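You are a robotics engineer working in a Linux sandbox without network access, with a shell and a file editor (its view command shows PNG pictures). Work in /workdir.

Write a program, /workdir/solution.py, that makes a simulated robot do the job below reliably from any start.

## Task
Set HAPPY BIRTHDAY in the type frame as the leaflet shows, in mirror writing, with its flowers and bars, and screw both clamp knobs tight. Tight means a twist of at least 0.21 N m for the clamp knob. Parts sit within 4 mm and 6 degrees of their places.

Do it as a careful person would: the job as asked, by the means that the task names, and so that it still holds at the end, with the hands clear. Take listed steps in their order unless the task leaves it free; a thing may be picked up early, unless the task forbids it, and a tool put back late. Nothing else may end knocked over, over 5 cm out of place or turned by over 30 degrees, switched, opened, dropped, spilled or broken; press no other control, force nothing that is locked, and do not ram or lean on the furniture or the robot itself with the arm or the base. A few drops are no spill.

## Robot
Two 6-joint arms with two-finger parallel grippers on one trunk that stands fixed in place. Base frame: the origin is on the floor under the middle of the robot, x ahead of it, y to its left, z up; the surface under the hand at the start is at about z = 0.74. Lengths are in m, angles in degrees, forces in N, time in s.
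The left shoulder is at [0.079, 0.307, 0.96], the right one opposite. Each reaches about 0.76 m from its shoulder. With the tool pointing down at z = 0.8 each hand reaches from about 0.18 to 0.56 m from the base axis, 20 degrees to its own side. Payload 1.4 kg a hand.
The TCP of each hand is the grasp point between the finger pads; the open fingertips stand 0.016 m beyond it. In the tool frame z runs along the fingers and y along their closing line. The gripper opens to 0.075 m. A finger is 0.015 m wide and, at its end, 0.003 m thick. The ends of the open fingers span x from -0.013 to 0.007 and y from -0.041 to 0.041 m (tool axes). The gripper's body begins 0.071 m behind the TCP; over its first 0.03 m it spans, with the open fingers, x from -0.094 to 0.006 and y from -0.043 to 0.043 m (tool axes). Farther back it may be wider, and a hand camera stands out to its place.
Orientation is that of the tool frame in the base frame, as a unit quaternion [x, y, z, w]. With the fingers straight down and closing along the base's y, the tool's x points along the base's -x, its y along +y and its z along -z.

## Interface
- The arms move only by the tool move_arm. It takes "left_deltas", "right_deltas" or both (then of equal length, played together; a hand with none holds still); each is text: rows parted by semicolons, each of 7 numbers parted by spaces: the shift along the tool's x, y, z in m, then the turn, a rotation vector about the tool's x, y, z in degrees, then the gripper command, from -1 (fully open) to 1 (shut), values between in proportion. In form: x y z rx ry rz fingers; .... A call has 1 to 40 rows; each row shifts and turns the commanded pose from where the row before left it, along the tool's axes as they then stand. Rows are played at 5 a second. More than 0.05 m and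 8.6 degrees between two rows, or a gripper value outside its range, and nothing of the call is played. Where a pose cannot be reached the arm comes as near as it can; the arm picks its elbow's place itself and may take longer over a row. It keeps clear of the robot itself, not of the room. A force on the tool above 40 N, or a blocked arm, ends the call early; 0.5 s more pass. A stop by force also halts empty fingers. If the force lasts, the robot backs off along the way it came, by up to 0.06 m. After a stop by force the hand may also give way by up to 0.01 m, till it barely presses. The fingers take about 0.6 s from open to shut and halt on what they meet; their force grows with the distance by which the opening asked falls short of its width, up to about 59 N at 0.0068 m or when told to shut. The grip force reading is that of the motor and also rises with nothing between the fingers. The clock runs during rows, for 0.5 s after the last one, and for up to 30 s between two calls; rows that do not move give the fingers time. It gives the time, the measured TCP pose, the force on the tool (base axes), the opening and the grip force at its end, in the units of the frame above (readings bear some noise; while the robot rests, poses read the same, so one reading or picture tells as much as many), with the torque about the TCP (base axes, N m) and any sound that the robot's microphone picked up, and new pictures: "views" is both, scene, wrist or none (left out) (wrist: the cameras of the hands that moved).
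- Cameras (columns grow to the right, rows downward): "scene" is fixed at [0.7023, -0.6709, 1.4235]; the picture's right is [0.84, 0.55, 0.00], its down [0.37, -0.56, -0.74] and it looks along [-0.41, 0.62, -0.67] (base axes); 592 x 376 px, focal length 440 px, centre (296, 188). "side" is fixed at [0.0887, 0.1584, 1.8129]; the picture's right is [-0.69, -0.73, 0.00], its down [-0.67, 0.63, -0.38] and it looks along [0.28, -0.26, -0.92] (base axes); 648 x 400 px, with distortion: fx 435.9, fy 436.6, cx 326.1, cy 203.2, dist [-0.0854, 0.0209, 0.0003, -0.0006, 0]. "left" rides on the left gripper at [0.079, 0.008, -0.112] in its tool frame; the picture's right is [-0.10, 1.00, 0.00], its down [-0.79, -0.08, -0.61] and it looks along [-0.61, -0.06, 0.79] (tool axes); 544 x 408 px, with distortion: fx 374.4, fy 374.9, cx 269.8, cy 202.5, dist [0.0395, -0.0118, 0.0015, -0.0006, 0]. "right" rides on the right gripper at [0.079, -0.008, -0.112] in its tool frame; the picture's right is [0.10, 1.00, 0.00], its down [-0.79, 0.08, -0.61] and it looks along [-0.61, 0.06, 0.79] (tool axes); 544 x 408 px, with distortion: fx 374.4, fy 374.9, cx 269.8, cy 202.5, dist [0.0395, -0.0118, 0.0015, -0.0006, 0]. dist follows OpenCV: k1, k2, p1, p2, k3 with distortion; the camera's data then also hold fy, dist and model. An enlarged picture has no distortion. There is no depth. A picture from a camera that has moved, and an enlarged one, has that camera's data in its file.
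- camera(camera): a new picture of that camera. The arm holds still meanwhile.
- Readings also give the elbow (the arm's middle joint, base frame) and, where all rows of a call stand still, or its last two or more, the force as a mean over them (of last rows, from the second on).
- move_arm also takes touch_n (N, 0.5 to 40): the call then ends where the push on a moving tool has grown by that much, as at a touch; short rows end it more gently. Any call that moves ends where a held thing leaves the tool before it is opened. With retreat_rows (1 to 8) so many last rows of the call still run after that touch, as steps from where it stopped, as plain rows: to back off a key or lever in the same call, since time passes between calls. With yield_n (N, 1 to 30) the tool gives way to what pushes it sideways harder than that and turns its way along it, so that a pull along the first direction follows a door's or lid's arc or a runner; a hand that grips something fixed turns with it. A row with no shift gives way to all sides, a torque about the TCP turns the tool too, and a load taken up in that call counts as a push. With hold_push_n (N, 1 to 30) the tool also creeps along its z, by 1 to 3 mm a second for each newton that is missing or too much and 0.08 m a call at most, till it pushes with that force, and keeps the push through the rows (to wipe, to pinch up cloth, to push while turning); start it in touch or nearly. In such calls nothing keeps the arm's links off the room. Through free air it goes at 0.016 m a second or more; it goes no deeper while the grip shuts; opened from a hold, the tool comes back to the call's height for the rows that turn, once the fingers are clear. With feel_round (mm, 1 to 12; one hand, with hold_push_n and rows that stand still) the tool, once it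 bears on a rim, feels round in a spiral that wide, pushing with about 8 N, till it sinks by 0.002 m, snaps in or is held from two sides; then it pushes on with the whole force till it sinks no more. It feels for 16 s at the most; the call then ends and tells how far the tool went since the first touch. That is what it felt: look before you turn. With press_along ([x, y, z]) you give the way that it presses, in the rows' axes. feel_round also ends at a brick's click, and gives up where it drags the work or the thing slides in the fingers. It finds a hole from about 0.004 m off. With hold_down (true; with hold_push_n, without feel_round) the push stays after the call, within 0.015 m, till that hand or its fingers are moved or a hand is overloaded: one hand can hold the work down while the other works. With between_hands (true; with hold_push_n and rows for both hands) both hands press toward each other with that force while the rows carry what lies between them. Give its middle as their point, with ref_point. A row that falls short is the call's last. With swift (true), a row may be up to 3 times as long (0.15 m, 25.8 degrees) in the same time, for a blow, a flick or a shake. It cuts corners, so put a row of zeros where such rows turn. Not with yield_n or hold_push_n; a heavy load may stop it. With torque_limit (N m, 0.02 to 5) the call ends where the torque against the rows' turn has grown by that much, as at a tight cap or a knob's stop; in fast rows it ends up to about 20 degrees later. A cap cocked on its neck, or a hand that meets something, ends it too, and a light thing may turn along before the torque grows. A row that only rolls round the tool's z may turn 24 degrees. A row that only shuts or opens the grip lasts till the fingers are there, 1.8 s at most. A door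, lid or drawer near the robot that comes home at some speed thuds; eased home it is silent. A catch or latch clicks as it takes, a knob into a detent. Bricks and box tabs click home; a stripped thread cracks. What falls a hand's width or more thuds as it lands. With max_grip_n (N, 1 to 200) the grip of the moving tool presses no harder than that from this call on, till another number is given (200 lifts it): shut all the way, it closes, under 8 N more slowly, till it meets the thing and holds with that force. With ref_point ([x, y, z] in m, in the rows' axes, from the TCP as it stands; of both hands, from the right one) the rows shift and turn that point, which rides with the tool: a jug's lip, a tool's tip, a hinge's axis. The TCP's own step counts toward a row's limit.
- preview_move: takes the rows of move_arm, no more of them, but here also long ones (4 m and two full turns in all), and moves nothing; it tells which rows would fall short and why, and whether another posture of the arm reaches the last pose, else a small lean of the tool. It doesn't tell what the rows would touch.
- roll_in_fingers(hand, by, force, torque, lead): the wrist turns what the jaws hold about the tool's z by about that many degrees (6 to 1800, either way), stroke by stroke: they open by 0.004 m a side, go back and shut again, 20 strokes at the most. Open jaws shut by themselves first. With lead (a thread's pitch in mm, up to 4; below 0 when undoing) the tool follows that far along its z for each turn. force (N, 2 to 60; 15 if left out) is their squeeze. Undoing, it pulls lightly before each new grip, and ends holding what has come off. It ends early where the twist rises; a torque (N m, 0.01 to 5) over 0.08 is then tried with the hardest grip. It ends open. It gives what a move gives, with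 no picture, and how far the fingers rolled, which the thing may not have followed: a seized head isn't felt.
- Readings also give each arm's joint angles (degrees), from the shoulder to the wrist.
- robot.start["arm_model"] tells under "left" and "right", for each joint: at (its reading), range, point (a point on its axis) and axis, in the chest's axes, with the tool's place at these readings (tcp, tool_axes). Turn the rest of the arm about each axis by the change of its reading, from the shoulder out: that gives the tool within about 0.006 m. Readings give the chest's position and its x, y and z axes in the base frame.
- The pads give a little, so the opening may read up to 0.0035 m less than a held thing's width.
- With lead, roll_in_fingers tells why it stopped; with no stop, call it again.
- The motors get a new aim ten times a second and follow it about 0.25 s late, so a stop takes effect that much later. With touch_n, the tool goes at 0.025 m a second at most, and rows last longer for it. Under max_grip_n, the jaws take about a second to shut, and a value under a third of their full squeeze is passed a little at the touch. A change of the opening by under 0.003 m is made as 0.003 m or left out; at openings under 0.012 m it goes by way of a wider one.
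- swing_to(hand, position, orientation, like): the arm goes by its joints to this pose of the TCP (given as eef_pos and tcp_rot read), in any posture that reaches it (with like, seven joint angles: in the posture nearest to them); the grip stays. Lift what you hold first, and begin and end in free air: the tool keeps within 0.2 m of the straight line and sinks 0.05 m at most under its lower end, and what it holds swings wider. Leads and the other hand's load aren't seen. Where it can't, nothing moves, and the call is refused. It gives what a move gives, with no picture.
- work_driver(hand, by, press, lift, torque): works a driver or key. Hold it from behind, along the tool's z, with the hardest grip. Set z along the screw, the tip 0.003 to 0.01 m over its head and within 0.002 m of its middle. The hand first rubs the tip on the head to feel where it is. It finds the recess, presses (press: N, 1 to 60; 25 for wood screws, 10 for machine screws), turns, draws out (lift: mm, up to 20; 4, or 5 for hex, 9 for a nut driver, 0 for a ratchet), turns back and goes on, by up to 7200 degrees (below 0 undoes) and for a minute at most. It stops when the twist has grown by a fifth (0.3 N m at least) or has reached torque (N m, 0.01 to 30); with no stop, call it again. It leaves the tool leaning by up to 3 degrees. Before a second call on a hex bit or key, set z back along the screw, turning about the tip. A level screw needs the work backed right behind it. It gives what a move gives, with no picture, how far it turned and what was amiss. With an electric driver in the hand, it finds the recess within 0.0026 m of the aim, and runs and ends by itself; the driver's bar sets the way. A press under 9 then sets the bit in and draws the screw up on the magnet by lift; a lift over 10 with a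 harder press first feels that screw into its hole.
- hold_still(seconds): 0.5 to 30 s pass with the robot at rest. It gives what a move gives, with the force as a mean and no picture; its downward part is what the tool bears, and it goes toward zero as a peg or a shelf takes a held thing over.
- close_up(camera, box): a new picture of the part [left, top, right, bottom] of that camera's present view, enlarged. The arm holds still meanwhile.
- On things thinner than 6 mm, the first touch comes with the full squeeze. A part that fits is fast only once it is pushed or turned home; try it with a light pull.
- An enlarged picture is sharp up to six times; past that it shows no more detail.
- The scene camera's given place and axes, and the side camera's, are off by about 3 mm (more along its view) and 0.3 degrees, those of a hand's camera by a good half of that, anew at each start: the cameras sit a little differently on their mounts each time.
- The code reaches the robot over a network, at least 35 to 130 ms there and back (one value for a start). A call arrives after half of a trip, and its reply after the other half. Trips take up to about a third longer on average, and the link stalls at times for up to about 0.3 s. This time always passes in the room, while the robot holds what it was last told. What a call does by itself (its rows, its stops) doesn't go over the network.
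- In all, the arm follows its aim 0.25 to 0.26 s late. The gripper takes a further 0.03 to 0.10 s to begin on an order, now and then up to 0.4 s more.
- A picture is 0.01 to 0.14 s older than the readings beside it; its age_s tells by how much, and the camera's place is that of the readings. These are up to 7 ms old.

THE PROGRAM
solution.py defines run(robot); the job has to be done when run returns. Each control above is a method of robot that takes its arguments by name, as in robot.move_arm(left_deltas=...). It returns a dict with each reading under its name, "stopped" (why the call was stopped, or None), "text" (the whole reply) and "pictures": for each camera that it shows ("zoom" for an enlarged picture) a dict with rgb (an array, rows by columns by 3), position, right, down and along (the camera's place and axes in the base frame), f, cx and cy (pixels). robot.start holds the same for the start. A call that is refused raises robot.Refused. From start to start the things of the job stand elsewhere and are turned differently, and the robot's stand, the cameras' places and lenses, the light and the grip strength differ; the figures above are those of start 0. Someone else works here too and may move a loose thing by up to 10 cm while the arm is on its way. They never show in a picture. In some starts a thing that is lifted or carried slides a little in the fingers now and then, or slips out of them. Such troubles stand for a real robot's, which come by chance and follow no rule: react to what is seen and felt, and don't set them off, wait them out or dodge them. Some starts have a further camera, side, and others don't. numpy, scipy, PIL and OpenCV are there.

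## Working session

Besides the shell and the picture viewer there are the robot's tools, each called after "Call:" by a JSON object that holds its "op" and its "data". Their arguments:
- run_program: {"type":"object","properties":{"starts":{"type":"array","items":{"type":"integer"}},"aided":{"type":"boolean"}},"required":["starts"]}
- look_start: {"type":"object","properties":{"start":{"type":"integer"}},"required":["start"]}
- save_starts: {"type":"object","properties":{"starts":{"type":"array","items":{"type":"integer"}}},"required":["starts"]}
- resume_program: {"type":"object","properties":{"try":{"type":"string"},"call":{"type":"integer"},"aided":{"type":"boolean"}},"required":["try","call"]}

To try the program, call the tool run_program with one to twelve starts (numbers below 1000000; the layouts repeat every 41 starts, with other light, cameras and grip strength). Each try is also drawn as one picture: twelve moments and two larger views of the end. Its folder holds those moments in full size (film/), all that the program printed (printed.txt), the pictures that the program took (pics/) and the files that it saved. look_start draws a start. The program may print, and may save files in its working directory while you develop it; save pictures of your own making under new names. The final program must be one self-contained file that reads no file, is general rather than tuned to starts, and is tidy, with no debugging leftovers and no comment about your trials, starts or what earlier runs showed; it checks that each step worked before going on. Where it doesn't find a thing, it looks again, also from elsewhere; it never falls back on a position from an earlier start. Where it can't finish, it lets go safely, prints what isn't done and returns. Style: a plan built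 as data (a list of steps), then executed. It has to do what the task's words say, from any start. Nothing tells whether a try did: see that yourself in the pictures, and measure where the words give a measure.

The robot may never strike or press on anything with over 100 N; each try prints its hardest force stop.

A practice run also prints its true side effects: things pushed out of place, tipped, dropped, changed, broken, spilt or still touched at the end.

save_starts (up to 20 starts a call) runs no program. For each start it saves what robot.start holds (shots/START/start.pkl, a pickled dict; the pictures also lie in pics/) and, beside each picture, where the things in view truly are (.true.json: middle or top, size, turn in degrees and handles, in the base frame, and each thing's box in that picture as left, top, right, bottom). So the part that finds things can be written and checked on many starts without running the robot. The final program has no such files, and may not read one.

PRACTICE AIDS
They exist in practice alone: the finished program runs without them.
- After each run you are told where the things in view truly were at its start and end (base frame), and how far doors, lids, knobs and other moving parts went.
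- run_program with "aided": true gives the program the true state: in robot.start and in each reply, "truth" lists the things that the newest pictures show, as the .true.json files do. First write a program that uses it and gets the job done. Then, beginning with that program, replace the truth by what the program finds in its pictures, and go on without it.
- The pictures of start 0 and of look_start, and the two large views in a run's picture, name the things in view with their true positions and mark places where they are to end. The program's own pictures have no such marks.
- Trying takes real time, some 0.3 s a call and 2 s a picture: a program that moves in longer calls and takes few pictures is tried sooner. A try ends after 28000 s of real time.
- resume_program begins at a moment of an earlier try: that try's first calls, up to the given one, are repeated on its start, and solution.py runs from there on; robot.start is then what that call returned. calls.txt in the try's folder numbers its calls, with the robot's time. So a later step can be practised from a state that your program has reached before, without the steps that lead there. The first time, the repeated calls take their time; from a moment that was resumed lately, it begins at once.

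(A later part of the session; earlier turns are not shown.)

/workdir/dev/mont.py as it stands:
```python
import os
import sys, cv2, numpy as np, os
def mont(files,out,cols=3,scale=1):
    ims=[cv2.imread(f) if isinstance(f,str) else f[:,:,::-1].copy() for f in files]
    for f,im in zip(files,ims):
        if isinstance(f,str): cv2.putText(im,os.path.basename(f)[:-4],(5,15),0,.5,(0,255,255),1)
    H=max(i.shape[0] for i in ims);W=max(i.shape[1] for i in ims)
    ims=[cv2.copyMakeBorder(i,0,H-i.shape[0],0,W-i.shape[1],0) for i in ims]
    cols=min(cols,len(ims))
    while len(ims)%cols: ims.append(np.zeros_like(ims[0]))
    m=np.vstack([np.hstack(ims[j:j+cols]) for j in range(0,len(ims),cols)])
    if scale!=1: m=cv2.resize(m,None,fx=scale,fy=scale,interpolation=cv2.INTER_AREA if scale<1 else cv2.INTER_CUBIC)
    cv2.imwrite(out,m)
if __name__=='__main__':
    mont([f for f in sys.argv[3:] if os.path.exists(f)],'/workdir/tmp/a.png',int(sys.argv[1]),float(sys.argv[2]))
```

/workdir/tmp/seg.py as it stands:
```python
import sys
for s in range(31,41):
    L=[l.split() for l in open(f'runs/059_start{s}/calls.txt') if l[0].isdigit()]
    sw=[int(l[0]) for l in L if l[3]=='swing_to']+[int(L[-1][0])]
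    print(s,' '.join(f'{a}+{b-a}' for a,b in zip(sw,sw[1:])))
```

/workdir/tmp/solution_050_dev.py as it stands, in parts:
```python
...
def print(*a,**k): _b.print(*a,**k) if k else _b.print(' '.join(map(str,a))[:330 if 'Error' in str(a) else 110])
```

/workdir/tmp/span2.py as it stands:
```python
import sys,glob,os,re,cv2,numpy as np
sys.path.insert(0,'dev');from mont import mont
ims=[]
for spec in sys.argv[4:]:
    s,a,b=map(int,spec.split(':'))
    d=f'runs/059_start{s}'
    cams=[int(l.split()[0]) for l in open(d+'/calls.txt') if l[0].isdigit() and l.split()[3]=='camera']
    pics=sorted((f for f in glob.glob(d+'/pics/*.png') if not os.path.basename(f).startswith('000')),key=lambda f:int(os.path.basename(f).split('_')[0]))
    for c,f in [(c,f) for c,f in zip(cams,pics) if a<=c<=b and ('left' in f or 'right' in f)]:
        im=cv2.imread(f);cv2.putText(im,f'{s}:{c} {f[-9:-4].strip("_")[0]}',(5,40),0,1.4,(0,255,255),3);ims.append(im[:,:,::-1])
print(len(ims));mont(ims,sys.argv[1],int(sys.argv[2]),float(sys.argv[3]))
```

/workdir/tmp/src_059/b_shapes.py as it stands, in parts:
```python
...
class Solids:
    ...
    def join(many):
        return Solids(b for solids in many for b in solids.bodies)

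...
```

Call:
{"op": "run_program", "data": {"starts": [100,101,102,103,104,105,106,107,108,109,110,111]}}

```text
start 100: the program ran to its end; ended at 1469 s after 820 calls; force stops 0; side effects: none; picture: runs/061_start100/film.png
truly, at the start (base frame, m): flower type block middle [0.393, -0.114, 0.752], turned 170.0 degrees; letter h type block middle [0.407, -0.178, 0.752], turned -42.0 degrees; letter a type block middle [0.346, 0.251, 0.752], turned -170.0 degrees; letter p type block middle [0.314, 0.118, 0.752], turned 154.0 degrees; letter p type block middle [0.47, -0.19, 0.752], turned 17.0 degrees; letter y type block middle [0.311, 0.065, 0.752], turned 61.0 degrees; flower type block middle [0.505, 0.34, 0.752], turned -176.0 degrees; letter b type block middle [0.598, 0.185, 0.752], turned -140.0 degrees; letter i type block middle [0.276, -0.097, 0.752], turned 39.0 degrees; letter r type block middle [0.403, 0.295, 0.752], turned 142.0 degrees; letter t type block middle [0.52, -0.055, 0.752], turned 53.0 degrees; letter h type block middle [0.313, 0.324, 0.752], turned 15.0 degrees; letter d type block middle [0.3, -0.023, 0.752], turned 47.0 degrees; letter a type block middle [0.703, 0.352, 0.752], turned -52.0 degrees; letter y type block middle [0.489, -0.308, 0.752], turned -49.0 degrees; spacing bar middle [0.595, 0.408, 0.747], turned -100.0 degrees
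truly, at the end (base frame, m): flower type block middle [0.508, 0.166, 0.758], turned 90.0 degrees; letter h type block middle [0.46, 0.101, 0.758], turned 90.0 degrees; letter a type block middle [0.46, 0.145, 0.758], turned -90.0 degrees; letter p type block middle [0.508, 0.101, 0.758], turned -90.0 degrees; letter p type block middle [0.508, 0.12, 0.758], turned -90.0 degrees; letter y type block middle [0.508, 0.141, 0.758], turned -90.0 degrees; flower type block middle [0.508, 0.032, 0.758], turned 90.0 degrees; letter b type block middle [0.46, 0.028, 0.758], turned -90.0 degrees; letter i type block middle [0.46, 0.044, 0.758], turned 90.0 degrees; letter r type block middle [0.46, 0.061, 0.758], turned -90.0 degrees; letter t type block middle [0.46, 0.081, 0.758], turned -90.0 degrees; letter h type block middle [0.508, 0.056, 0.758], turned -90.0 degrees; letter d type block middle [0.46, 0.122, 0.758], turned -90.0 degrees; letter a type block middle [0.508, 0.079, 0.758], turned -90.0 degrees; letter y type block middle [0.46, 0.168, 0.758], turned -90.0 degrees; spacing bar middle [0.484, 0.099, 0.753], turned 90.0 degrees
The type is set and both knobs are tight: their twist reads 0.50 and 0.50 N m.

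start 101: the program ran to its end; ended at 1577 s after 841 calls; force stops 0; side effects: none; picture: runs/061_start101/film.png
truly, at the start (base frame, m): flower type block middle [0.747, -0.296, 0.752], turned -161.0 degrees; letter h type block middle [0.428, -0.226, 0.752], turned 87.0 degrees; letter a type block middle [0.352, 0.157, 0.752], turned 69.0 degrees; letter p type block middle [0.625, -0.365, 0.752], turned -2.0 degrees; letter p type block middle [0.398, -0.347, 0.752], turned -56.0 degrees; letter y type block middle [0.342, 0.073, 0.752], turned -136.0 degrees; flower type block middle [0.632, 0.095, 0.752], turned 49.0 degrees; letter b type block middle [0.593, -0.109, 0.752], turned -161.0 degrees; letter i type block middle [0.284, -0.091, 0.752], turned -124.0 degrees; letter r type block middle [0.332, -0.041, 0.752], turned 66.0 degrees; letter t type block middle [0.289, -0.281, 0.752], turned 152.0 degrees; letter h type block middle [0.421, 0.21, 0.752], turned -161.0 degrees; letter d type block middle [0.326, -0.141, 0.752], turned 115.0 degrees; letter a type block middle [0.341, 0.012, 0.752], turned -171.0 degrees; letter y type block middle [0.466, -0.296, 0.752], turned 4.0 degrees; spacing bar middle [0.555, 0.148, 0.747], turned -66.0 degrees
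truly, at the end (base frame, m): flower type block middle [0.508, -0.118, 0.758], turned -90.0 degrees; letter h type block middle [0.508, -0.094, 0.758], turned 90.0 degrees; letter a type block middle [0.46, -0.005, 0.758], turned -90.0 degrees; letter p type block middle [0.508, -0.03, 0.758], turned -90.0 degrees; letter p type block middle [0.508, -0.049, 0.758], turned -90.0 degrees; letter y type block middle [0.508, -0.009, 0.758], turned -90.0 degrees; flower type block middle [0.508, 0.016, 0.758], turned -90.0 degrees; letter b type block middle [0.46, -0.122, 0.758], turned -90.0 degrees; letter i type block middle [0.46, -0.106, 0.758], turned -90.0 degrees; letter r type block middle [0.46, -0.089, 0.758], turned -90.0 degrees; letter t type block middle [0.46, -0.069, 0.758], turned -90.0 degrees; letter h type block middle [0.46, -0.049, 0.758], turned 90.0 degrees; letter d type block middle [0.46, -0.028, 0.758], turned -90.0 degrees; letter a type block middle [0.508, -0.071, 0.758], turned -90.0 degrees; letter y type block middle [0.46, 0.019, 0.758], turned -90.0 degrees; spacing bar middle [0.532, -0.051, 0.753], turned -90.0 degrees
The type is set and both knobs are tight: their twist reads 0.53 and 0.59 N m.

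start 102: the program ran to its end; ended at 1559 s after 808 calls; force stops 0; side effects: none; picture: runs/061_start102/film.png
truly, at the start (base frame, m): flower type block middle [0.6, -0.239, 0.752], turned -107.0 degrees; letter h type block middle [0.442, -0.362, 0.752], turned 113.0 degrees; letter a type block middle [0.264, 0.209, 0.752], turned 62.0 degrees; letter p type block middle [0.515, -0.178, 0.752], turned 53.0 degrees; letter p type block middle [0.538, -0.134, 0.752], turned 96.0 degrees; letter y type block middle [0.578, 0.133, 0.752], turned 34.0 degrees; flower type block middle [0.22, 0.019, 0.752], turned 122.0 degrees; letter b type block middle [0.264, 0.082, 0.752], turned -164.0 degrees; letter i type block middle [0.24, -0.072, 0.752], turned 31.0 degrees; letter r type block middle [0.606, -0.039, 0.752], turned -86.0 degrees; letter t type block middle [0.225, -0.329, 0.752], turned -137.0 degrees; letter h type block middle [0.547, 0.291, 0.752], turned 79.0 degrees; letter d type block middle [0.304, -0.402, 0.752], turned 59.0 degrees; letter a type block middle [0.235, 0.282, 0.752], turned -112.0 degrees; letter y type block middle [0.282, -0.274, 0.752], turned -12.0 degrees; spacing bar middle [0.364, 0.242, 0.747], turned -88.0 degrees
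truly, at the end (base frame, m): flower type block middle [0.458, -0.068, 0.758], turned -90.0 degrees; letter h type block middle [0.458, -0.044, 0.758], turned -90.0 degrees; letter a type block middle [0.458, -0.021, 0.758], turned -90.0 degrees; letter p type block middle [0.458, 0.02, 0.758], turned -90.0 degrees; letter p type block middle [0.458, 0.001, 0.758], turned -90.0 degrees; letter y type block middle [0.458, 0.041, 0.758], turned -90.0 degrees; flower type block middle [0.458, 0.067, 0.758], turned 90.0 degrees; letter b type block middle [0.41, -0.072, 0.758], turned -90.0 degrees; letter i type block middle [0.41, -0.056, 0.758], turned 90.0 degrees; letter r type block middle [0.41, -0.039, 0.758], turned -90.0 degrees; letter t type block middle [0.41, -0.019, 0.758], turned -90.0 degrees; letter h type block middle [0.41, 0.001, 0.758], turned -90.0 degrees; letter d type block middle [0.41, 0.022, 0.758], turned -90.0 degrees; letter a type block middle [0.41, 0.045, 0.758], turned -90.0 degrees; letter y type block middle [0.41, 0.068, 0.758], turned -90.0 degrees; spacing bar middle [0.434, 0.0, 0.753], turned -90.0 degrees
The type is set and both knobs are tight: their twist reads 0.47 and 0.48 N m.

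start 103: the program ran to its end; ended at 1699 s after 905 calls; force stops 0; side effects: none; picture: runs/061_start103/film.png
truly, at the start (base frame, m): flower type block middle [0.324, -0.245, 0.752], turned -146.0 degrees; letter h type block middle [0.392, -0.258, 0.752], turned -126.0 degrees; letter a type block middle [0.622, 0.102, 0.752], turned 179.0 degrees; letter p type block middle [0.512, -0.167, 0.752], turned 70.0 degrees; letter p type block middle [0.402, -0.174, 0.752], turned -10.0 degrees; letter y type block middle [0.704, 0.267, 0.752], turned 37.0 degrees; flower type block middle [0.36, 0.224, 0.752], turned 109.0 degrees; letter b type block middle [0.447, 0.239, 0.752], turned 76.0 degrees; letter i type block middle [0.569, -0.169, 0.752], turned 162.0 degrees; letter r type block middle [0.333, 0.155, 0.752], turned -91.0 degrees; letter t type block middle [0.321, -0.371, 0.752], turned 47.0 degrees; letter h type block middle [0.357, 0.017, 0.752], turned -174.0 degrees; letter d type block middle [0.461, -0.207, 0.752], turned -2.0 degrees; letter a type block middle [0.349, 0.314, 0.752], turned 56.0 degrees; letter y type block middle [0.311, 0.04, 0.752], turned -20.0 degrees; spacing bar middle [0.614, -0.058, 0.747], turned -96.0 degrees
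truly, at the end (base frame, m): flower type block middle [0.508, 0.067, 0.758], turned -90.0 degrees; letter h type block middle [0.46, 0.001, 0.758], turned -90.0 degrees; letter a type block middle [0.46, 0.045, 0.758], turned -90.0 degrees; letter p type block middle [0.508, 0.02, 0.758], turned -90.0 degrees; letter p type block middle [0.508, 0.001, 0.758], turned -90.0 degrees; letter y type block middle [0.46, 0.068, 0.758], turned -90.0 degrees; flower type block middle [0.508, -0.068, 0.758], turned 90.0 degrees; letter b type block middle [0.46, -0.072, 0.758], turned -90.0 degrees; letter i type block middle [0.46, -0.056, 0.758], turned -90.0 degrees; letter r type block middle [0.46, -0.039, 0.758], turned -90.0 degrees; letter t type block middle [0.46, -0.019, 0.758], turned -90.0 degrees; letter h type block middle [0.508, -0.044, 0.758], turned 90.0 degrees; letter d type block middle [0.46, 0.022, 0.758], turned -90.0 degrees; letter a type block middle [0.508, -0.021, 0.758], turned -90.0 degrees; letter y type block middle [0.508, 0.041, 0.758], turned -90.0 degrees; spacing bar middle [0.484, -0.001, 0.753], turned 90.0 degrees
The type is set and both knobs are tight: their twist reads 0.42 and 0.42 N m.

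start 104: the program ran to its end; ended at 1982 s after 1071 calls; force stops 0; side effects: none; picture: runs/061_start104/film.png
truly, at the start (base frame, m): flower type block middle [0.529, -0.123, 0.752], turned 7.0 degrees; letter h type block middle [0.382, -0.319, 0.752], turned -29.0 degrees; letter a type block middle [0.393, 0.235, 0.752], turned 68.0 degrees; letter p type block middle [0.684, -0.137, 0.752], turned 153.0 degrees; letter p type block middle [0.404, -0.076, 0.752], turned -23.0 degrees; letter y type block middle [0.383, 0.181, 0.752], turned -41.0 degrees; flower type block middle [0.444, 0.295, 0.752], turned 129.0 degrees; letter b type block middle [0.437, 0.121, 0.752], turned -105.0 degrees; letter i type block middle [0.615, -0.341, 0.752], turned 174.0 degrees; letter r type block middle [0.514, 0.308, 0.752], turned -34.0 degrees; letter t type block middle [0.479, -0.261, 0.752], turned 90.0 degrees; letter h type block middle [0.511, 0.21, 0.752], turned 165.0 degrees; letter d type block middle [0.552, -0.222, 0.752], turned -4.0 degrees; letter a type block middle [0.613, 0.226, 0.752], turned 35.0 degrees; letter y type block middle [0.476, -0.194, 0.752], turned 180.0 degrees; spacing bar middle [0.487, 0.437, 0.747], turned 3.0 degrees
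truly, at the end (base frame, m): flower type block middle [0.608, -0.018, 0.758], turned 90.0 degrees; letter h type block middle [0.608, 0.007, 0.758], turned 90.0 degrees; letter a type block middle [0.608, 0.03, 0.758], turned -90.0 degrees; letter p type block middle [0.608, 0.07, 0.758], turned -90.0 degrees; letter p type block middle [0.608, 0.051, 0.758], turned -90.0 degrees; letter y type block middle [0.608, 0.092, 0.758], turned -90.0 degrees; flower type block middle [0.608, 0.117, 0.758], turned 90.0 degrees; letter b type block middle [0.56, -0.022, 0.758], turned -90.0 degrees; letter i type block middle [0.56, -0.006, 0.758], turned -90.0 degrees; letter r type block middle [0.56, 0.011, 0.758], turned -90.0 degrees; letter t type block middle [0.56, 0.031, 0.758], turned -90.0 degrees; letter h type block middle [0.56, 0.051, 0.758], turned 90.0 degrees; letter d type block middle [0.56, 0.072, 0.758], turned -90.0 degrees; letter a type block middle [0.56, 0.095, 0.758], turned -90.0 degrees; letter y type block middle [0.56, 0.119, 0.758], turned -90.0 degrees; spacing bar middle [0.632, 0.05, 0.753], turned -90.0 degrees
The type is set and both knobs are tight: their twist reads 0.49 and 0.50 N m.

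start 105: the program ran to its end; ended at 1587 s after 824 calls; force stops 0; side effects: none; picture: runs/061_start105/film.png
truly, at the start (base frame, m): flower type block middle [0.334, -0.361, 0.752], turned -164.0 degrees; letter h type block middle [0.47, -0.372, 0.752], turned -95.0 degrees; letter a type block middle [0.264, 0.101, 0.752], turned 32.0 degrees; letter p type block middle [0.464, -0.212, 0.752], turned 158.0 degrees; letter p type block middle [0.448, -0.419, 0.752], turned -9.0 degrees; letter y type block middle [0.382, 0.253, 0.752], turned -107.0 degrees; flower type block middle [0.483, 0.077, 0.752], turned -83.0 degrees; letter b type block middle [0.379, 0.1, 0.752], turned 53.0 degrees; letter i type block middle [0.337, -0.147, 0.752], turned 108.0 degrees; letter r type block middle [0.326, 0.06, 0.752], turned -134.0 degrees; letter t type block middle [0.28, -0.388, 0.752], turned 123.0 degrees; letter h type block middle [0.577, 0.33, 0.752], turned -90.0 degrees; letter d type block middle [0.488, -0.277, 0.752], turned -13.0 degrees; letter a type block middle [0.295, 0.0, 0.752], turned 138.0 degrees; letter y type block middle [0.28, -0.119, 0.752], turned -90.0 degrees; spacing bar middle [0.455, 0.181, 0.747], turned 3.0 degrees
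truly, at the end (base frame, m): flower type block middle [0.508, -0.118, 0.758], turned -90.0 degrees; letter h type block middle [0.508, -0.094, 0.758], turned 90.0 degrees; letter a type block middle [0.46, -0.005, 0.758], turned -90.0 degrees; letter p type block middle [0.508, -0.049, 0.758], turned -90.0 degrees; letter p type block middle [0.508, -0.03, 0.758], turned -90.0 degrees; letter y type block middle [0.46, 0.018, 0.758], turned -90.0 degrees; flower type block middle [0.508, 0.016, 0.758], turned -90.0 degrees; letter b type block middle [0.46, -0.122, 0.758], turned -90.0 degrees; letter i type block middle [0.46, -0.106, 0.758], turned 90.0 degrees; letter r type block middle [0.46, -0.089, 0.758], turned -90.0 degrees; letter t type block middle [0.46, -0.069, 0.758], turned -90.0 degrees; letter h type block middle [0.46, -0.049, 0.758], turned 90.0 degrees; letter d type block middle [0.46, -0.028, 0.758], turned -90.0 degrees; letter a type block middle [0.508, -0.071, 0.758], turned -90.0 degrees; letter y type block middle [0.508, -0.009, 0.758], turned -90.0 degrees; spacing bar middle [0.484, -0.05, 0.753], turned -90.0 degrees
The type is set and both knobs are tight: their twist reads 0.44 and 0.52 N m.

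start 106: the program ran to its end; ended at 1674 s after 860 calls; force stops 0; side effects: none; picture: runs/061_start106/film.png
truly, at the start (base frame, m): flower type block middle [0.388, 0.088, 0.752], turned -95.0 degrees; letter h type block middle [0.62, -0.062, 0.752], turned 101.0 degrees; letter a type block middle [0.678, 0.201, 0.752], turned 92.0 degrees; letter p type block middle [0.68, 0.065, 0.752], turned -126.0 degrees; letter p type block middle [0.475, -0.209, 0.752], turned -31.0 degrees; letter y type block middle [0.36, 0.291, 0.752], turned 16.0 degrees; flower type block middle [0.333, 0.441, 0.752], turned -126.0 degrees; letter b type block middle [0.621, 0.062, 0.752], turned 174.0 degrees; letter i type block middle [0.355, -0.27, 0.752], turned 22.0 degrees; letter r type block middle [0.653, 0.139, 0.752], turned -92.0 degrees; letter t type block middle [0.337, 0.076, 0.752], turned 12.0 degrees; letter h type block middle [0.462, 0.255, 0.752], turned 133.0 degrees; letter d type block middle [0.462, -0.076, 0.752], turned -147.0 degrees; letter a type block middle [0.468, 0.329, 0.752], turned 172.0 degrees; letter y type block middle [0.336, -0.07, 0.752], turned -127.0 degrees; spacing bar middle [0.553, 0.346, 0.747], turned 90.0 degrees
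truly, at the end (base frame, m): flower type block middle [0.558, 0.032, 0.758], turned -90.0 degrees; letter h type block middle [0.51, 0.101, 0.758], turned -90.0 degrees; letter a type block middle [0.51, 0.145, 0.758], turned -90.0 degrees; letter p type block middle [0.558, 0.12, 0.758], turned -90.0 degrees; letter p type block middle [0.558, 0.101, 0.758], turned -90.0 degrees; letter y type block middle [0.51, 0.168, 0.758], turned -90.0 degrees; flower type block middle [0.558, 0.166, 0.758], turned 90.0 degrees; letter b type block middle [0.51, 0.028, 0.758], turned -90.0 degrees; letter i type block middle [0.51, 0.044, 0.758], turned 90.0 degrees; letter r type block middle [0.51, 0.061, 0.758], turned -90.0 degrees; letter t type block middle [0.51, 0.081, 0.758], turned -90.0 degrees; letter h type block middle [0.558, 0.056, 0.758], turned 90.0 degrees; letter d type block middle [0.51, 0.122, 0.758], turned -90.0 degrees; letter a type block middle [0.558, 0.079, 0.758], turned -90.0 degrees; letter y type block middle [0.558, 0.141, 0.758], turned -90.0 degrees; spacing bar middle [0.534, 0.1, 0.753], turned 90.0 degrees
The type is set and both knobs are tight: their twist reads 0.58 and 0.57 N m.

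start 107: the program ran to its end; ended at 1342 s after 710 calls; force stops 0; side effects: none; picture: runs/061_start107/film.png
truly, at the start (base frame, m): flower type block middle [0.367, -0.247, 0.752], turned 41.0 degrees; letter h type block middle [0.573, -0.216, 0.752], turned -42.0 degrees; letter a type block middle [0.315, 0.113, 0.752], turned -16.0 degrees; letter p type block middle [0.334, -0.453, 0.752], turned -122.0 degrees; letter p type block middle [0.471, -0.2, 0.752], turned -145.0 degrees; letter y type block middle [0.602, 0.123, 0.752], turned 45.0 degrees; flower type block middle [0.256, 0.061, 0.752], turned -21.0 degrees; letter b type block middle [0.244, 0.006, 0.752], turned 57.0 degrees; letter i type block middle [0.415, -0.323, 0.752], turned -135.0 degrees; letter r type block middle [0.288, 0.165, 0.752], turned -69.0 degrees; letter t type block middle [0.232, -0.315, 0.752], turned -176.0 degrees; letter h type block middle [0.216, 0.223, 0.752], turned -179.0 degrees; letter d type block middle [0.303, -0.276, 0.752], turned -77.0 degrees; letter a type block middle [0.563, 0.017, 0.752], turned -178.0 degrees; letter y type block middle [0.269, -0.131, 0.752], turned 90.0 degrees; spacing bar middle [0.274, 0.297, 0.747], turned 95.0 degrees
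truly, at the end (base frame, m): flower type block middle [0.458, -0.118, 0.758], turned 90.0 degrees; letter h type block middle [0.458, -0.094, 0.758], turned 90.0 degrees; letter a type block middle [0.458, -0.071, 0.758], turned -90.0 degrees; letter p type block middle [0.458, -0.03, 0.758], turned -90.0 degrees; letter p type block middle [0.458, -0.049, 0.758], turned -90.0 degrees; letter y type block middle [0.41, 0.018, 0.758], turned -90.0 degrees; flower type block middle [0.458, 0.016, 0.758], turned -90.0 degrees; letter b type block middle [0.41, -0.122, 0.758], turned -90.0 degrees; letter i type block middle [0.41, -0.106, 0.758], turned -90.0 degrees; letter r type block middle [0.41, -0.089, 0.758], turned -90.0 degrees; letter t type block middle [0.41, -0.069, 0.758], turned -90.0 degrees; letter h type block middle [0.41, -0.049, 0.758], turned 90.0 degrees; letter d type block middle [0.41, -0.028, 0.758], turned -90.0 degrees; letter a type block middle [0.41, -0.005, 0.758], turned -90.0 degrees; letter y type block middle [0.458, -0.009, 0.758], turned -90.0 degrees; spacing bar middle [0.434, -0.051, 0.753], turned 90.0 degrees
The type is set and both knobs are tight: their twist reads 0.44 and 0.42 N m.

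start 108: the program ran to its end; ended at 1862 s after 991 calls; force stops 0; side effects: none; picture: runs/061_start108/film.png
truly, at the start (base frame, m): flower type block middle [0.372, -0.116, 0.752], turned -19.0 degrees; letter h type block middle [0.724, -0.208, 0.752], turned -60.0 degrees; letter a type block middle [0.463, 0.358, 0.752], turned 118.0 degrees; letter p type block middle [0.708, -0.084, 0.752], turned 177.0 degrees; letter p type block middle [0.371, 0.187, 0.752], turned 1.0 degrees; letter y type block middle [0.471, 0.417, 0.752], turned -111.0 degrees; flower type block middle [0.602, 0.342, 0.752], turned -113.0 degrees; letter b type block middle [0.528, 0.335, 0.752], turned -148.0 degrees; letter i type block middle [0.399, 0.118, 0.752], turned -39.0 degrees; letter r type block middle [0.499, 0.255, 0.752], turned 129.0 degrees; letter t type block middle [0.649, -0.096, 0.752], turned 133.0 degrees; letter h type block middle [0.436, 0.304, 0.752], turned 86.0 degrees; letter d type block middle [0.546, -0.279, 0.752], turned 23.0 degrees; letter a type block middle [0.387, 0.373, 0.752], turned 25.0 degrees; letter y type block middle [0.383, -0.18, 0.752], turned -108.0 degrees; spacing bar middle [0.698, 0.279, 0.747], turned -93.0 degrees
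truly, at the end (base frame, m): flower type block middle [0.608, 0.032, 0.758], turned -90.0 degrees; letter h type block middle [0.56, 0.101, 0.758], turned 90.0 degrees; letter a type block middle [0.56, 0.145, 0.758], turned -90.0 degrees; letter p type block middle [0.608, 0.12, 0.758], turned -90.0 degrees; letter p type block middle [0.608, 0.101, 0.758], turned -90.0 degrees; letter y type block middle [0.608, 0.141, 0.758], turned -90.0 degrees; flower type block middle [0.608, 0.166, 0.758], turned 90.0 degrees; letter b type block middle [0.56, 0.028, 0.758], turned -90.0 degrees; letter i type block middle [0.56, 0.044, 0.758], turned -90.0 degrees; letter r type block middle [0.56, 0.061, 0.758], turned -90.0 degrees; letter t type block middle [0.56, 0.081, 0.758], turned -90.0 degrees; letter h type block middle [0.608, 0.056, 0.758], turned -90.0 degrees; letter d type block middle [0.56, 0.122, 0.758], turned -90.0 degrees; letter a type block middle [0.608, 0.079, 0.758], turned -90.0 degrees; letter y type block middle [0.56, 0.168, 0.758], turned -90.0 degrees; spacing bar middle [0.632, 0.1, 0.753], turned -90.0 degrees
The type is set and both knobs are tight: their twist reads 0.64 and 0.47 N m.

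start 109: the program ran to its end; ended at 1464 s after 819 calls; force stops 0; side effects: none; picture: runs/061_start109/film.png
truly, at the start (base frame, m): flower type block middle [0.327, -0.231, 0.752], turned 13.0 degrees; letter h type block middle [0.239, -0.03, 0.752], turned 48.0 degrees; letter a type block middle [0.31, 0.273, 0.752], turned -159.0 degrees; letter p type block middle [0.454, -0.104, 0.752], turned -33.0 degrees; letter p type block middle [0.308, 0.073, 0.752], turned -45.0 degrees; letter y type block middle [0.321, 0.196, 0.752], turned -174.0 degrees; flower type block middle [0.368, 0.445, 0.752], turned 179.0 degrees; letter b type block middle [0.351, 0.363, 0.752], turned 170.0 degrees; letter i type block middle [0.561, -0.085, 0.752], turned 109.0 degrees; letter r type block middle [0.241, 0.075, 0.752], turned 176.0 degrees; letter t type block middle [0.264, 0.022, 0.752], turned -152.0 degrees; letter h type block middle [0.386, 0.295, 0.752], turned 79.0 degrees; letter d type block middle [0.461, -0.162, 0.752], turned 163.0 degrees; letter a type block middle [0.226, 0.319, 0.752], turned 128.0 degrees; letter y type block middle [0.217, -0.197, 0.752], turned -179.0 degrees; spacing bar middle [0.469, 0.296, 0.747], turned -87.0 degrees
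truly, at the end (base frame, m): flower type block middle [0.458, 0.116, 0.758], turned 90.0 degrees; letter h type block middle [0.41, 0.051, 0.758], turned 90.0 degrees; letter a type block middle [0.458, 0.029, 0.758], turned -90.0 degrees; letter p type block middle [0.458, 0.051, 0.758], turned -90.0 degrees; letter p type block middle [0.458, 0.07, 0.758], turned -90.0 degrees; letter y type block middle [0.458, 0.091, 0.758], turned -90.0 degrees; flower type block middle [0.458, -0.018, 0.758], turned 90.0 degrees; letter b type block middle [0.41, -0.022, 0.758], turned -90.0 degrees; letter i type block middle [0.41, -0.006, 0.758], turned 90.0 degrees; letter r type block middle [0.41, 0.011, 0.758], turned -90.0 degrees; letter t type block middle [0.41, 0.031, 0.758], turned -90.0 degrees; letter h type block middle [0.458, 0.006, 0.758], turned -90.0 degrees; letter d type block middle [0.41, 0.072, 0.758], turned -90.0 degrees; letter a type block middle [0.41, 0.095, 0.758], turned -90.0 degrees; letter y type block middle [0.41, 0.119, 0.758], turned -90.0 degrees; spacing bar middle [0.482, 0.05, 0.753], turned -90.0 degrees
The type is set and both knobs are tight: their twist reads 0.46 and 0.45 N m.

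start 110: the program ran to its end; ended at 1663 s after 863 calls; force stops 0; side effects: none; picture: runs/061_start110/film.png
truly, at the start (base frame, m): flower type block middle [0.532, -0.097, 0.752], turned -17.0 degrees; letter h type block middle [0.368, -0.056, 0.752], turned -180.0 degrees; letter a type block middle [0.568, 0.238, 0.752], turned 144.0 degrees; letter p type block middle [0.405, 0.074, 0.752], turned 39.0 degrees; letter p type block middle [0.312, 0.134, 0.752], turned 177.0 degrees; letter y type block middle [0.463, 0.284, 0.752], turned 148.0 degrees; flower type block middle [0.55, 0.473, 0.752], turned -77.0 degrees; letter b type block middle [0.395, 0.026, 0.752], turned 71.0 degrees; letter i type block middle [0.504, -0.307, 0.752], turned -69.0 degrees; letter r type block middle [0.392, 0.148, 0.752], turned -68.0 degrees; letter t type block middle [0.327, 0.07, 0.752], turned -87.0 degrees; letter h type block middle [0.371, 0.21, 0.752], turned -158.0 degrees; letter d type block middle [0.681, -0.262, 0.752], turned 125.0 degrees; letter a type block middle [0.392, 0.354, 0.752], turned 71.0 degrees; letter y type block middle [0.391, -0.242, 0.752], turned 75.0 degrees; spacing bar middle [0.323, 0.395, 0.747], turned 92.0 degrees
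truly, at the end (base frame, m): flower type block middle [0.558, 0.116, 0.758], turned -90.0 degrees; letter h type block middle [0.51, 0.051, 0.758], turned 90.0 degrees; letter a type block middle [0.51, 0.095, 0.758], turned -90.0 degrees; letter p type block middle [0.558, 0.051, 0.758], turned -90.0 degrees; letter p type block middle [0.558, 0.07, 0.758], turned -90.0 degrees; letter y type block middle [0.558, 0.091, 0.758], turned -90.0 degrees; flower type block middle [0.558, -0.018, 0.758], turned 90.0 degrees; letter b type block middle [0.51, -0.022, 0.758], turned -90.0 degrees; letter i type block middle [0.51, -0.006, 0.758], turned 90.0 degrees; letter r type block middle [0.51, 0.011, 0.758], turned -90.0 degrees; letter t type block middle [0.51, 0.031, 0.758], turned -90.0 degrees; letter h type block middle [0.558, 0.006, 0.758], turned 90.0 degrees; letter d type block middle [0.51, 0.072, 0.758], turned -90.0 degrees; letter a type block middle [0.558, 0.029, 0.758], turned -90.0 degrees; letter y type block middle [0.51, 0.118, 0.758], turned -90.0 degrees; spacing bar middle [0.534, 0.05, 0.753], turned 90.0 degrees
The type is set and both knobs are tight: their twist reads 0.44 and 0.42 N m.

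start 111: the program ran to its end; ended at 1743 s after 908 calls; force stops 0; side effects: none; picture: runs/061_start111/film.png
truly, at the start (base frame, m): flower type block middle [0.361, -0.049, 0.752], turned -22.0 degrees; letter h type block middle [0.548, -0.311, 0.752], turned -42.0 degrees; letter a type block middle [0.411, 0.203, 0.752], turned -173.0 degrees; letter p type block middle [0.351, 0.259, 0.752], turned 178.0 degrees; letter p type block middle [0.457, -0.204, 0.752], turned -30.0 degrees; letter y type block middle [0.676, 0.304, 0.752], turned 39.0 degrees; flower type block middle [0.449, 0.34, 0.752], turned -74.0 degrees; letter b type block middle [0.434, 0.404, 0.752], turned 19.0 degrees; letter i type block middle [0.386, 0.112, 0.752], turned 127.0 degrees; letter r type block middle [0.407, 0.26, 0.752], turned 167.0 degrees; letter t type block middle [0.604, -0.354, 0.752], turned 22.0 degrees; letter h type block middle [0.483, 0.268, 0.752], turned 100.0 degrees; letter d type block middle [0.358, -0.175, 0.752], turned 98.0 degrees; letter a type block middle [0.578, 0.244, 0.752], turned 107.0 degrees; letter y type block middle [0.555, -0.207, 0.752], turned -93.0 degrees; spacing bar middle [0.598, 0.433, 0.747], turned 113.0 degrees
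truly, at the end (base frame, m): flower type block middle [0.558, -0.018, 0.758], turned -90.0 degrees; letter h type block middle [0.51, 0.051, 0.758], turned 90.0 degrees; letter a type block middle [0.51, 0.095, 0.758], turned -90.0 degrees; letter p type block middle [0.558, 0.051, 0.758], turned -90.0 degrees; letter p type block middle [0.558, 0.07, 0.758], turned -90.0 degrees; letter y type block middle [0.558, 0.091, 0.758], turned -90.0 degrees; flower type block middle [0.558, 0.116, 0.758], turned 90.0 degrees; letter b type block middle [0.51, -0.022, 0.758], turned -90.0 degrees; letter i type block middle [0.51, -0.006, 0.758], turned 90.0 degrees; letter r type block middle [0.51, 0.011, 0.758], turned -90.0 degrees; letter t type block middle [0.51, 0.031, 0.758], turned -90.0 degrees; letter h type block middle [0.558, 0.006, 0.758], turned 90.0 degrees; letter d type block middle [0.51, 0.072, 0.758], turned -90.0 degrees; letter a type block middle [0.558, 0.029, 0.758], turned -90.0 degrees; letter y type block middle [0.51, 0.12, 0.758], turned -90.0 degrees; spacing bar middle [0.534, 0.05, 0.753], turned 90.0 degrees
The type is set and both knobs are tight: their twist reads 0.42 and 0.43 N m.
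```

```bash
cd /workdir && F=""; for d in runs/061_start*; do F="$F $(ls $d/pics/*.png | sort -V | tail -3 | sed -n '1p;3p' | tr '\n' ' ')"; done; python3 dev/mont.py 4 0.8 $F; sed -i "s/range(31,41)/range(100,112)/; s/059_/061_/" tmp/seg.py; python3 tmp/seg.py | python3 -c "
import sys
for l in sys.stdin:
    p=l.split(); print(p[0],' '.join(x for x in p[4:-2] if not 7<=int(x.split('+')[1])<=30))"
```

```text
100 174+40 299+36 379+43 486+43 554+31
101 165+40 205+38 264+45 394+39 525+43
102 161+41 332+39 440+40 480+44 666+34
103 49+69 237+43 337+41 410+32 519+38 557+40
104 64+45 229+32 335+52 523+38 658+87 913+31 944+4 1063+2
105 67+4 71+35 203+39 292+32 461+38
106 161+39 200+43 324+38 392+38 453+39 520+38
107 
108 62+88 273+41 400+38 482+43 552+39 638+47
109 100+37 182+36 218+32 284+36 320+42 450+39 489+42
110 71+4 241+57 441+39 480+41 521+45 715+33
111 54+95 344+36 438+36 474+45
```

View /workdir/tmp/a.png

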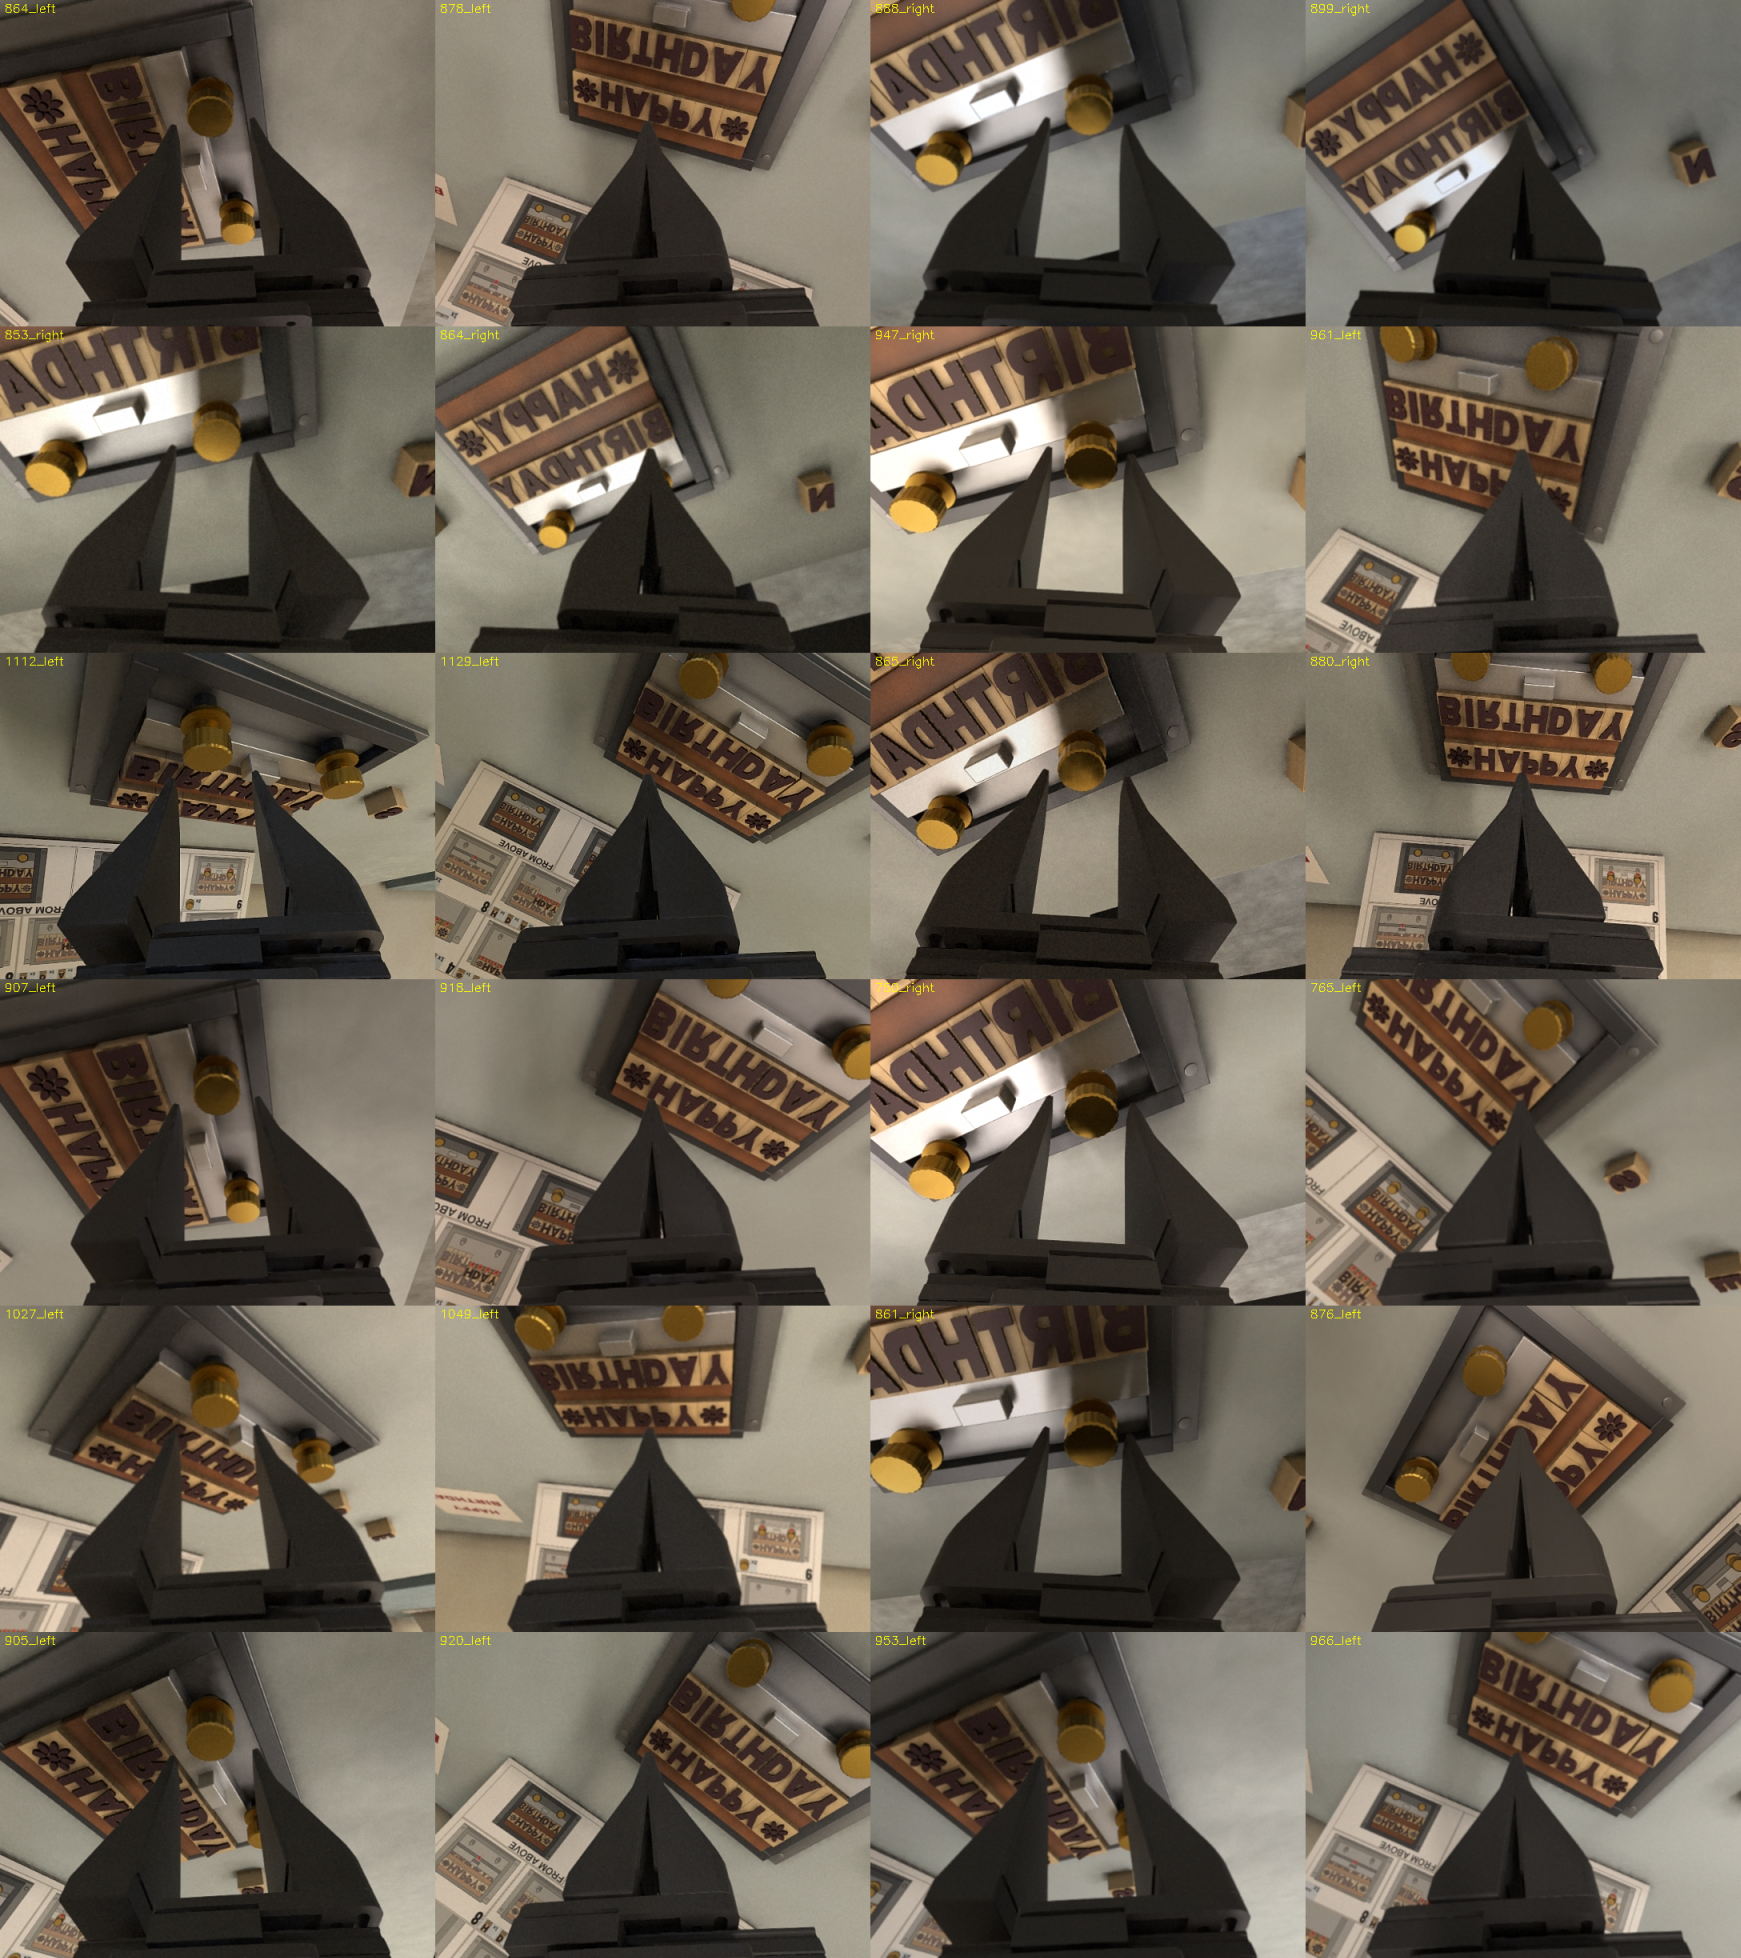

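```bash
cd /workdir && sed -i "s/059_/061_/" tmp/span2.py && python3 tmp/span2.py tmp/b.png 10 0.35 104:335:387 104:658:745 104:913:950 110:241:298 105:67:90 110:71:80; python3 tmp/span2.py tmp/c.png 10 0.35 103:49:118 108:62:150 111:54:149; md5sum solution.py
```

```text
90
75
8fd1ff9a327dcebf7ff86af386039311  solution.py
```

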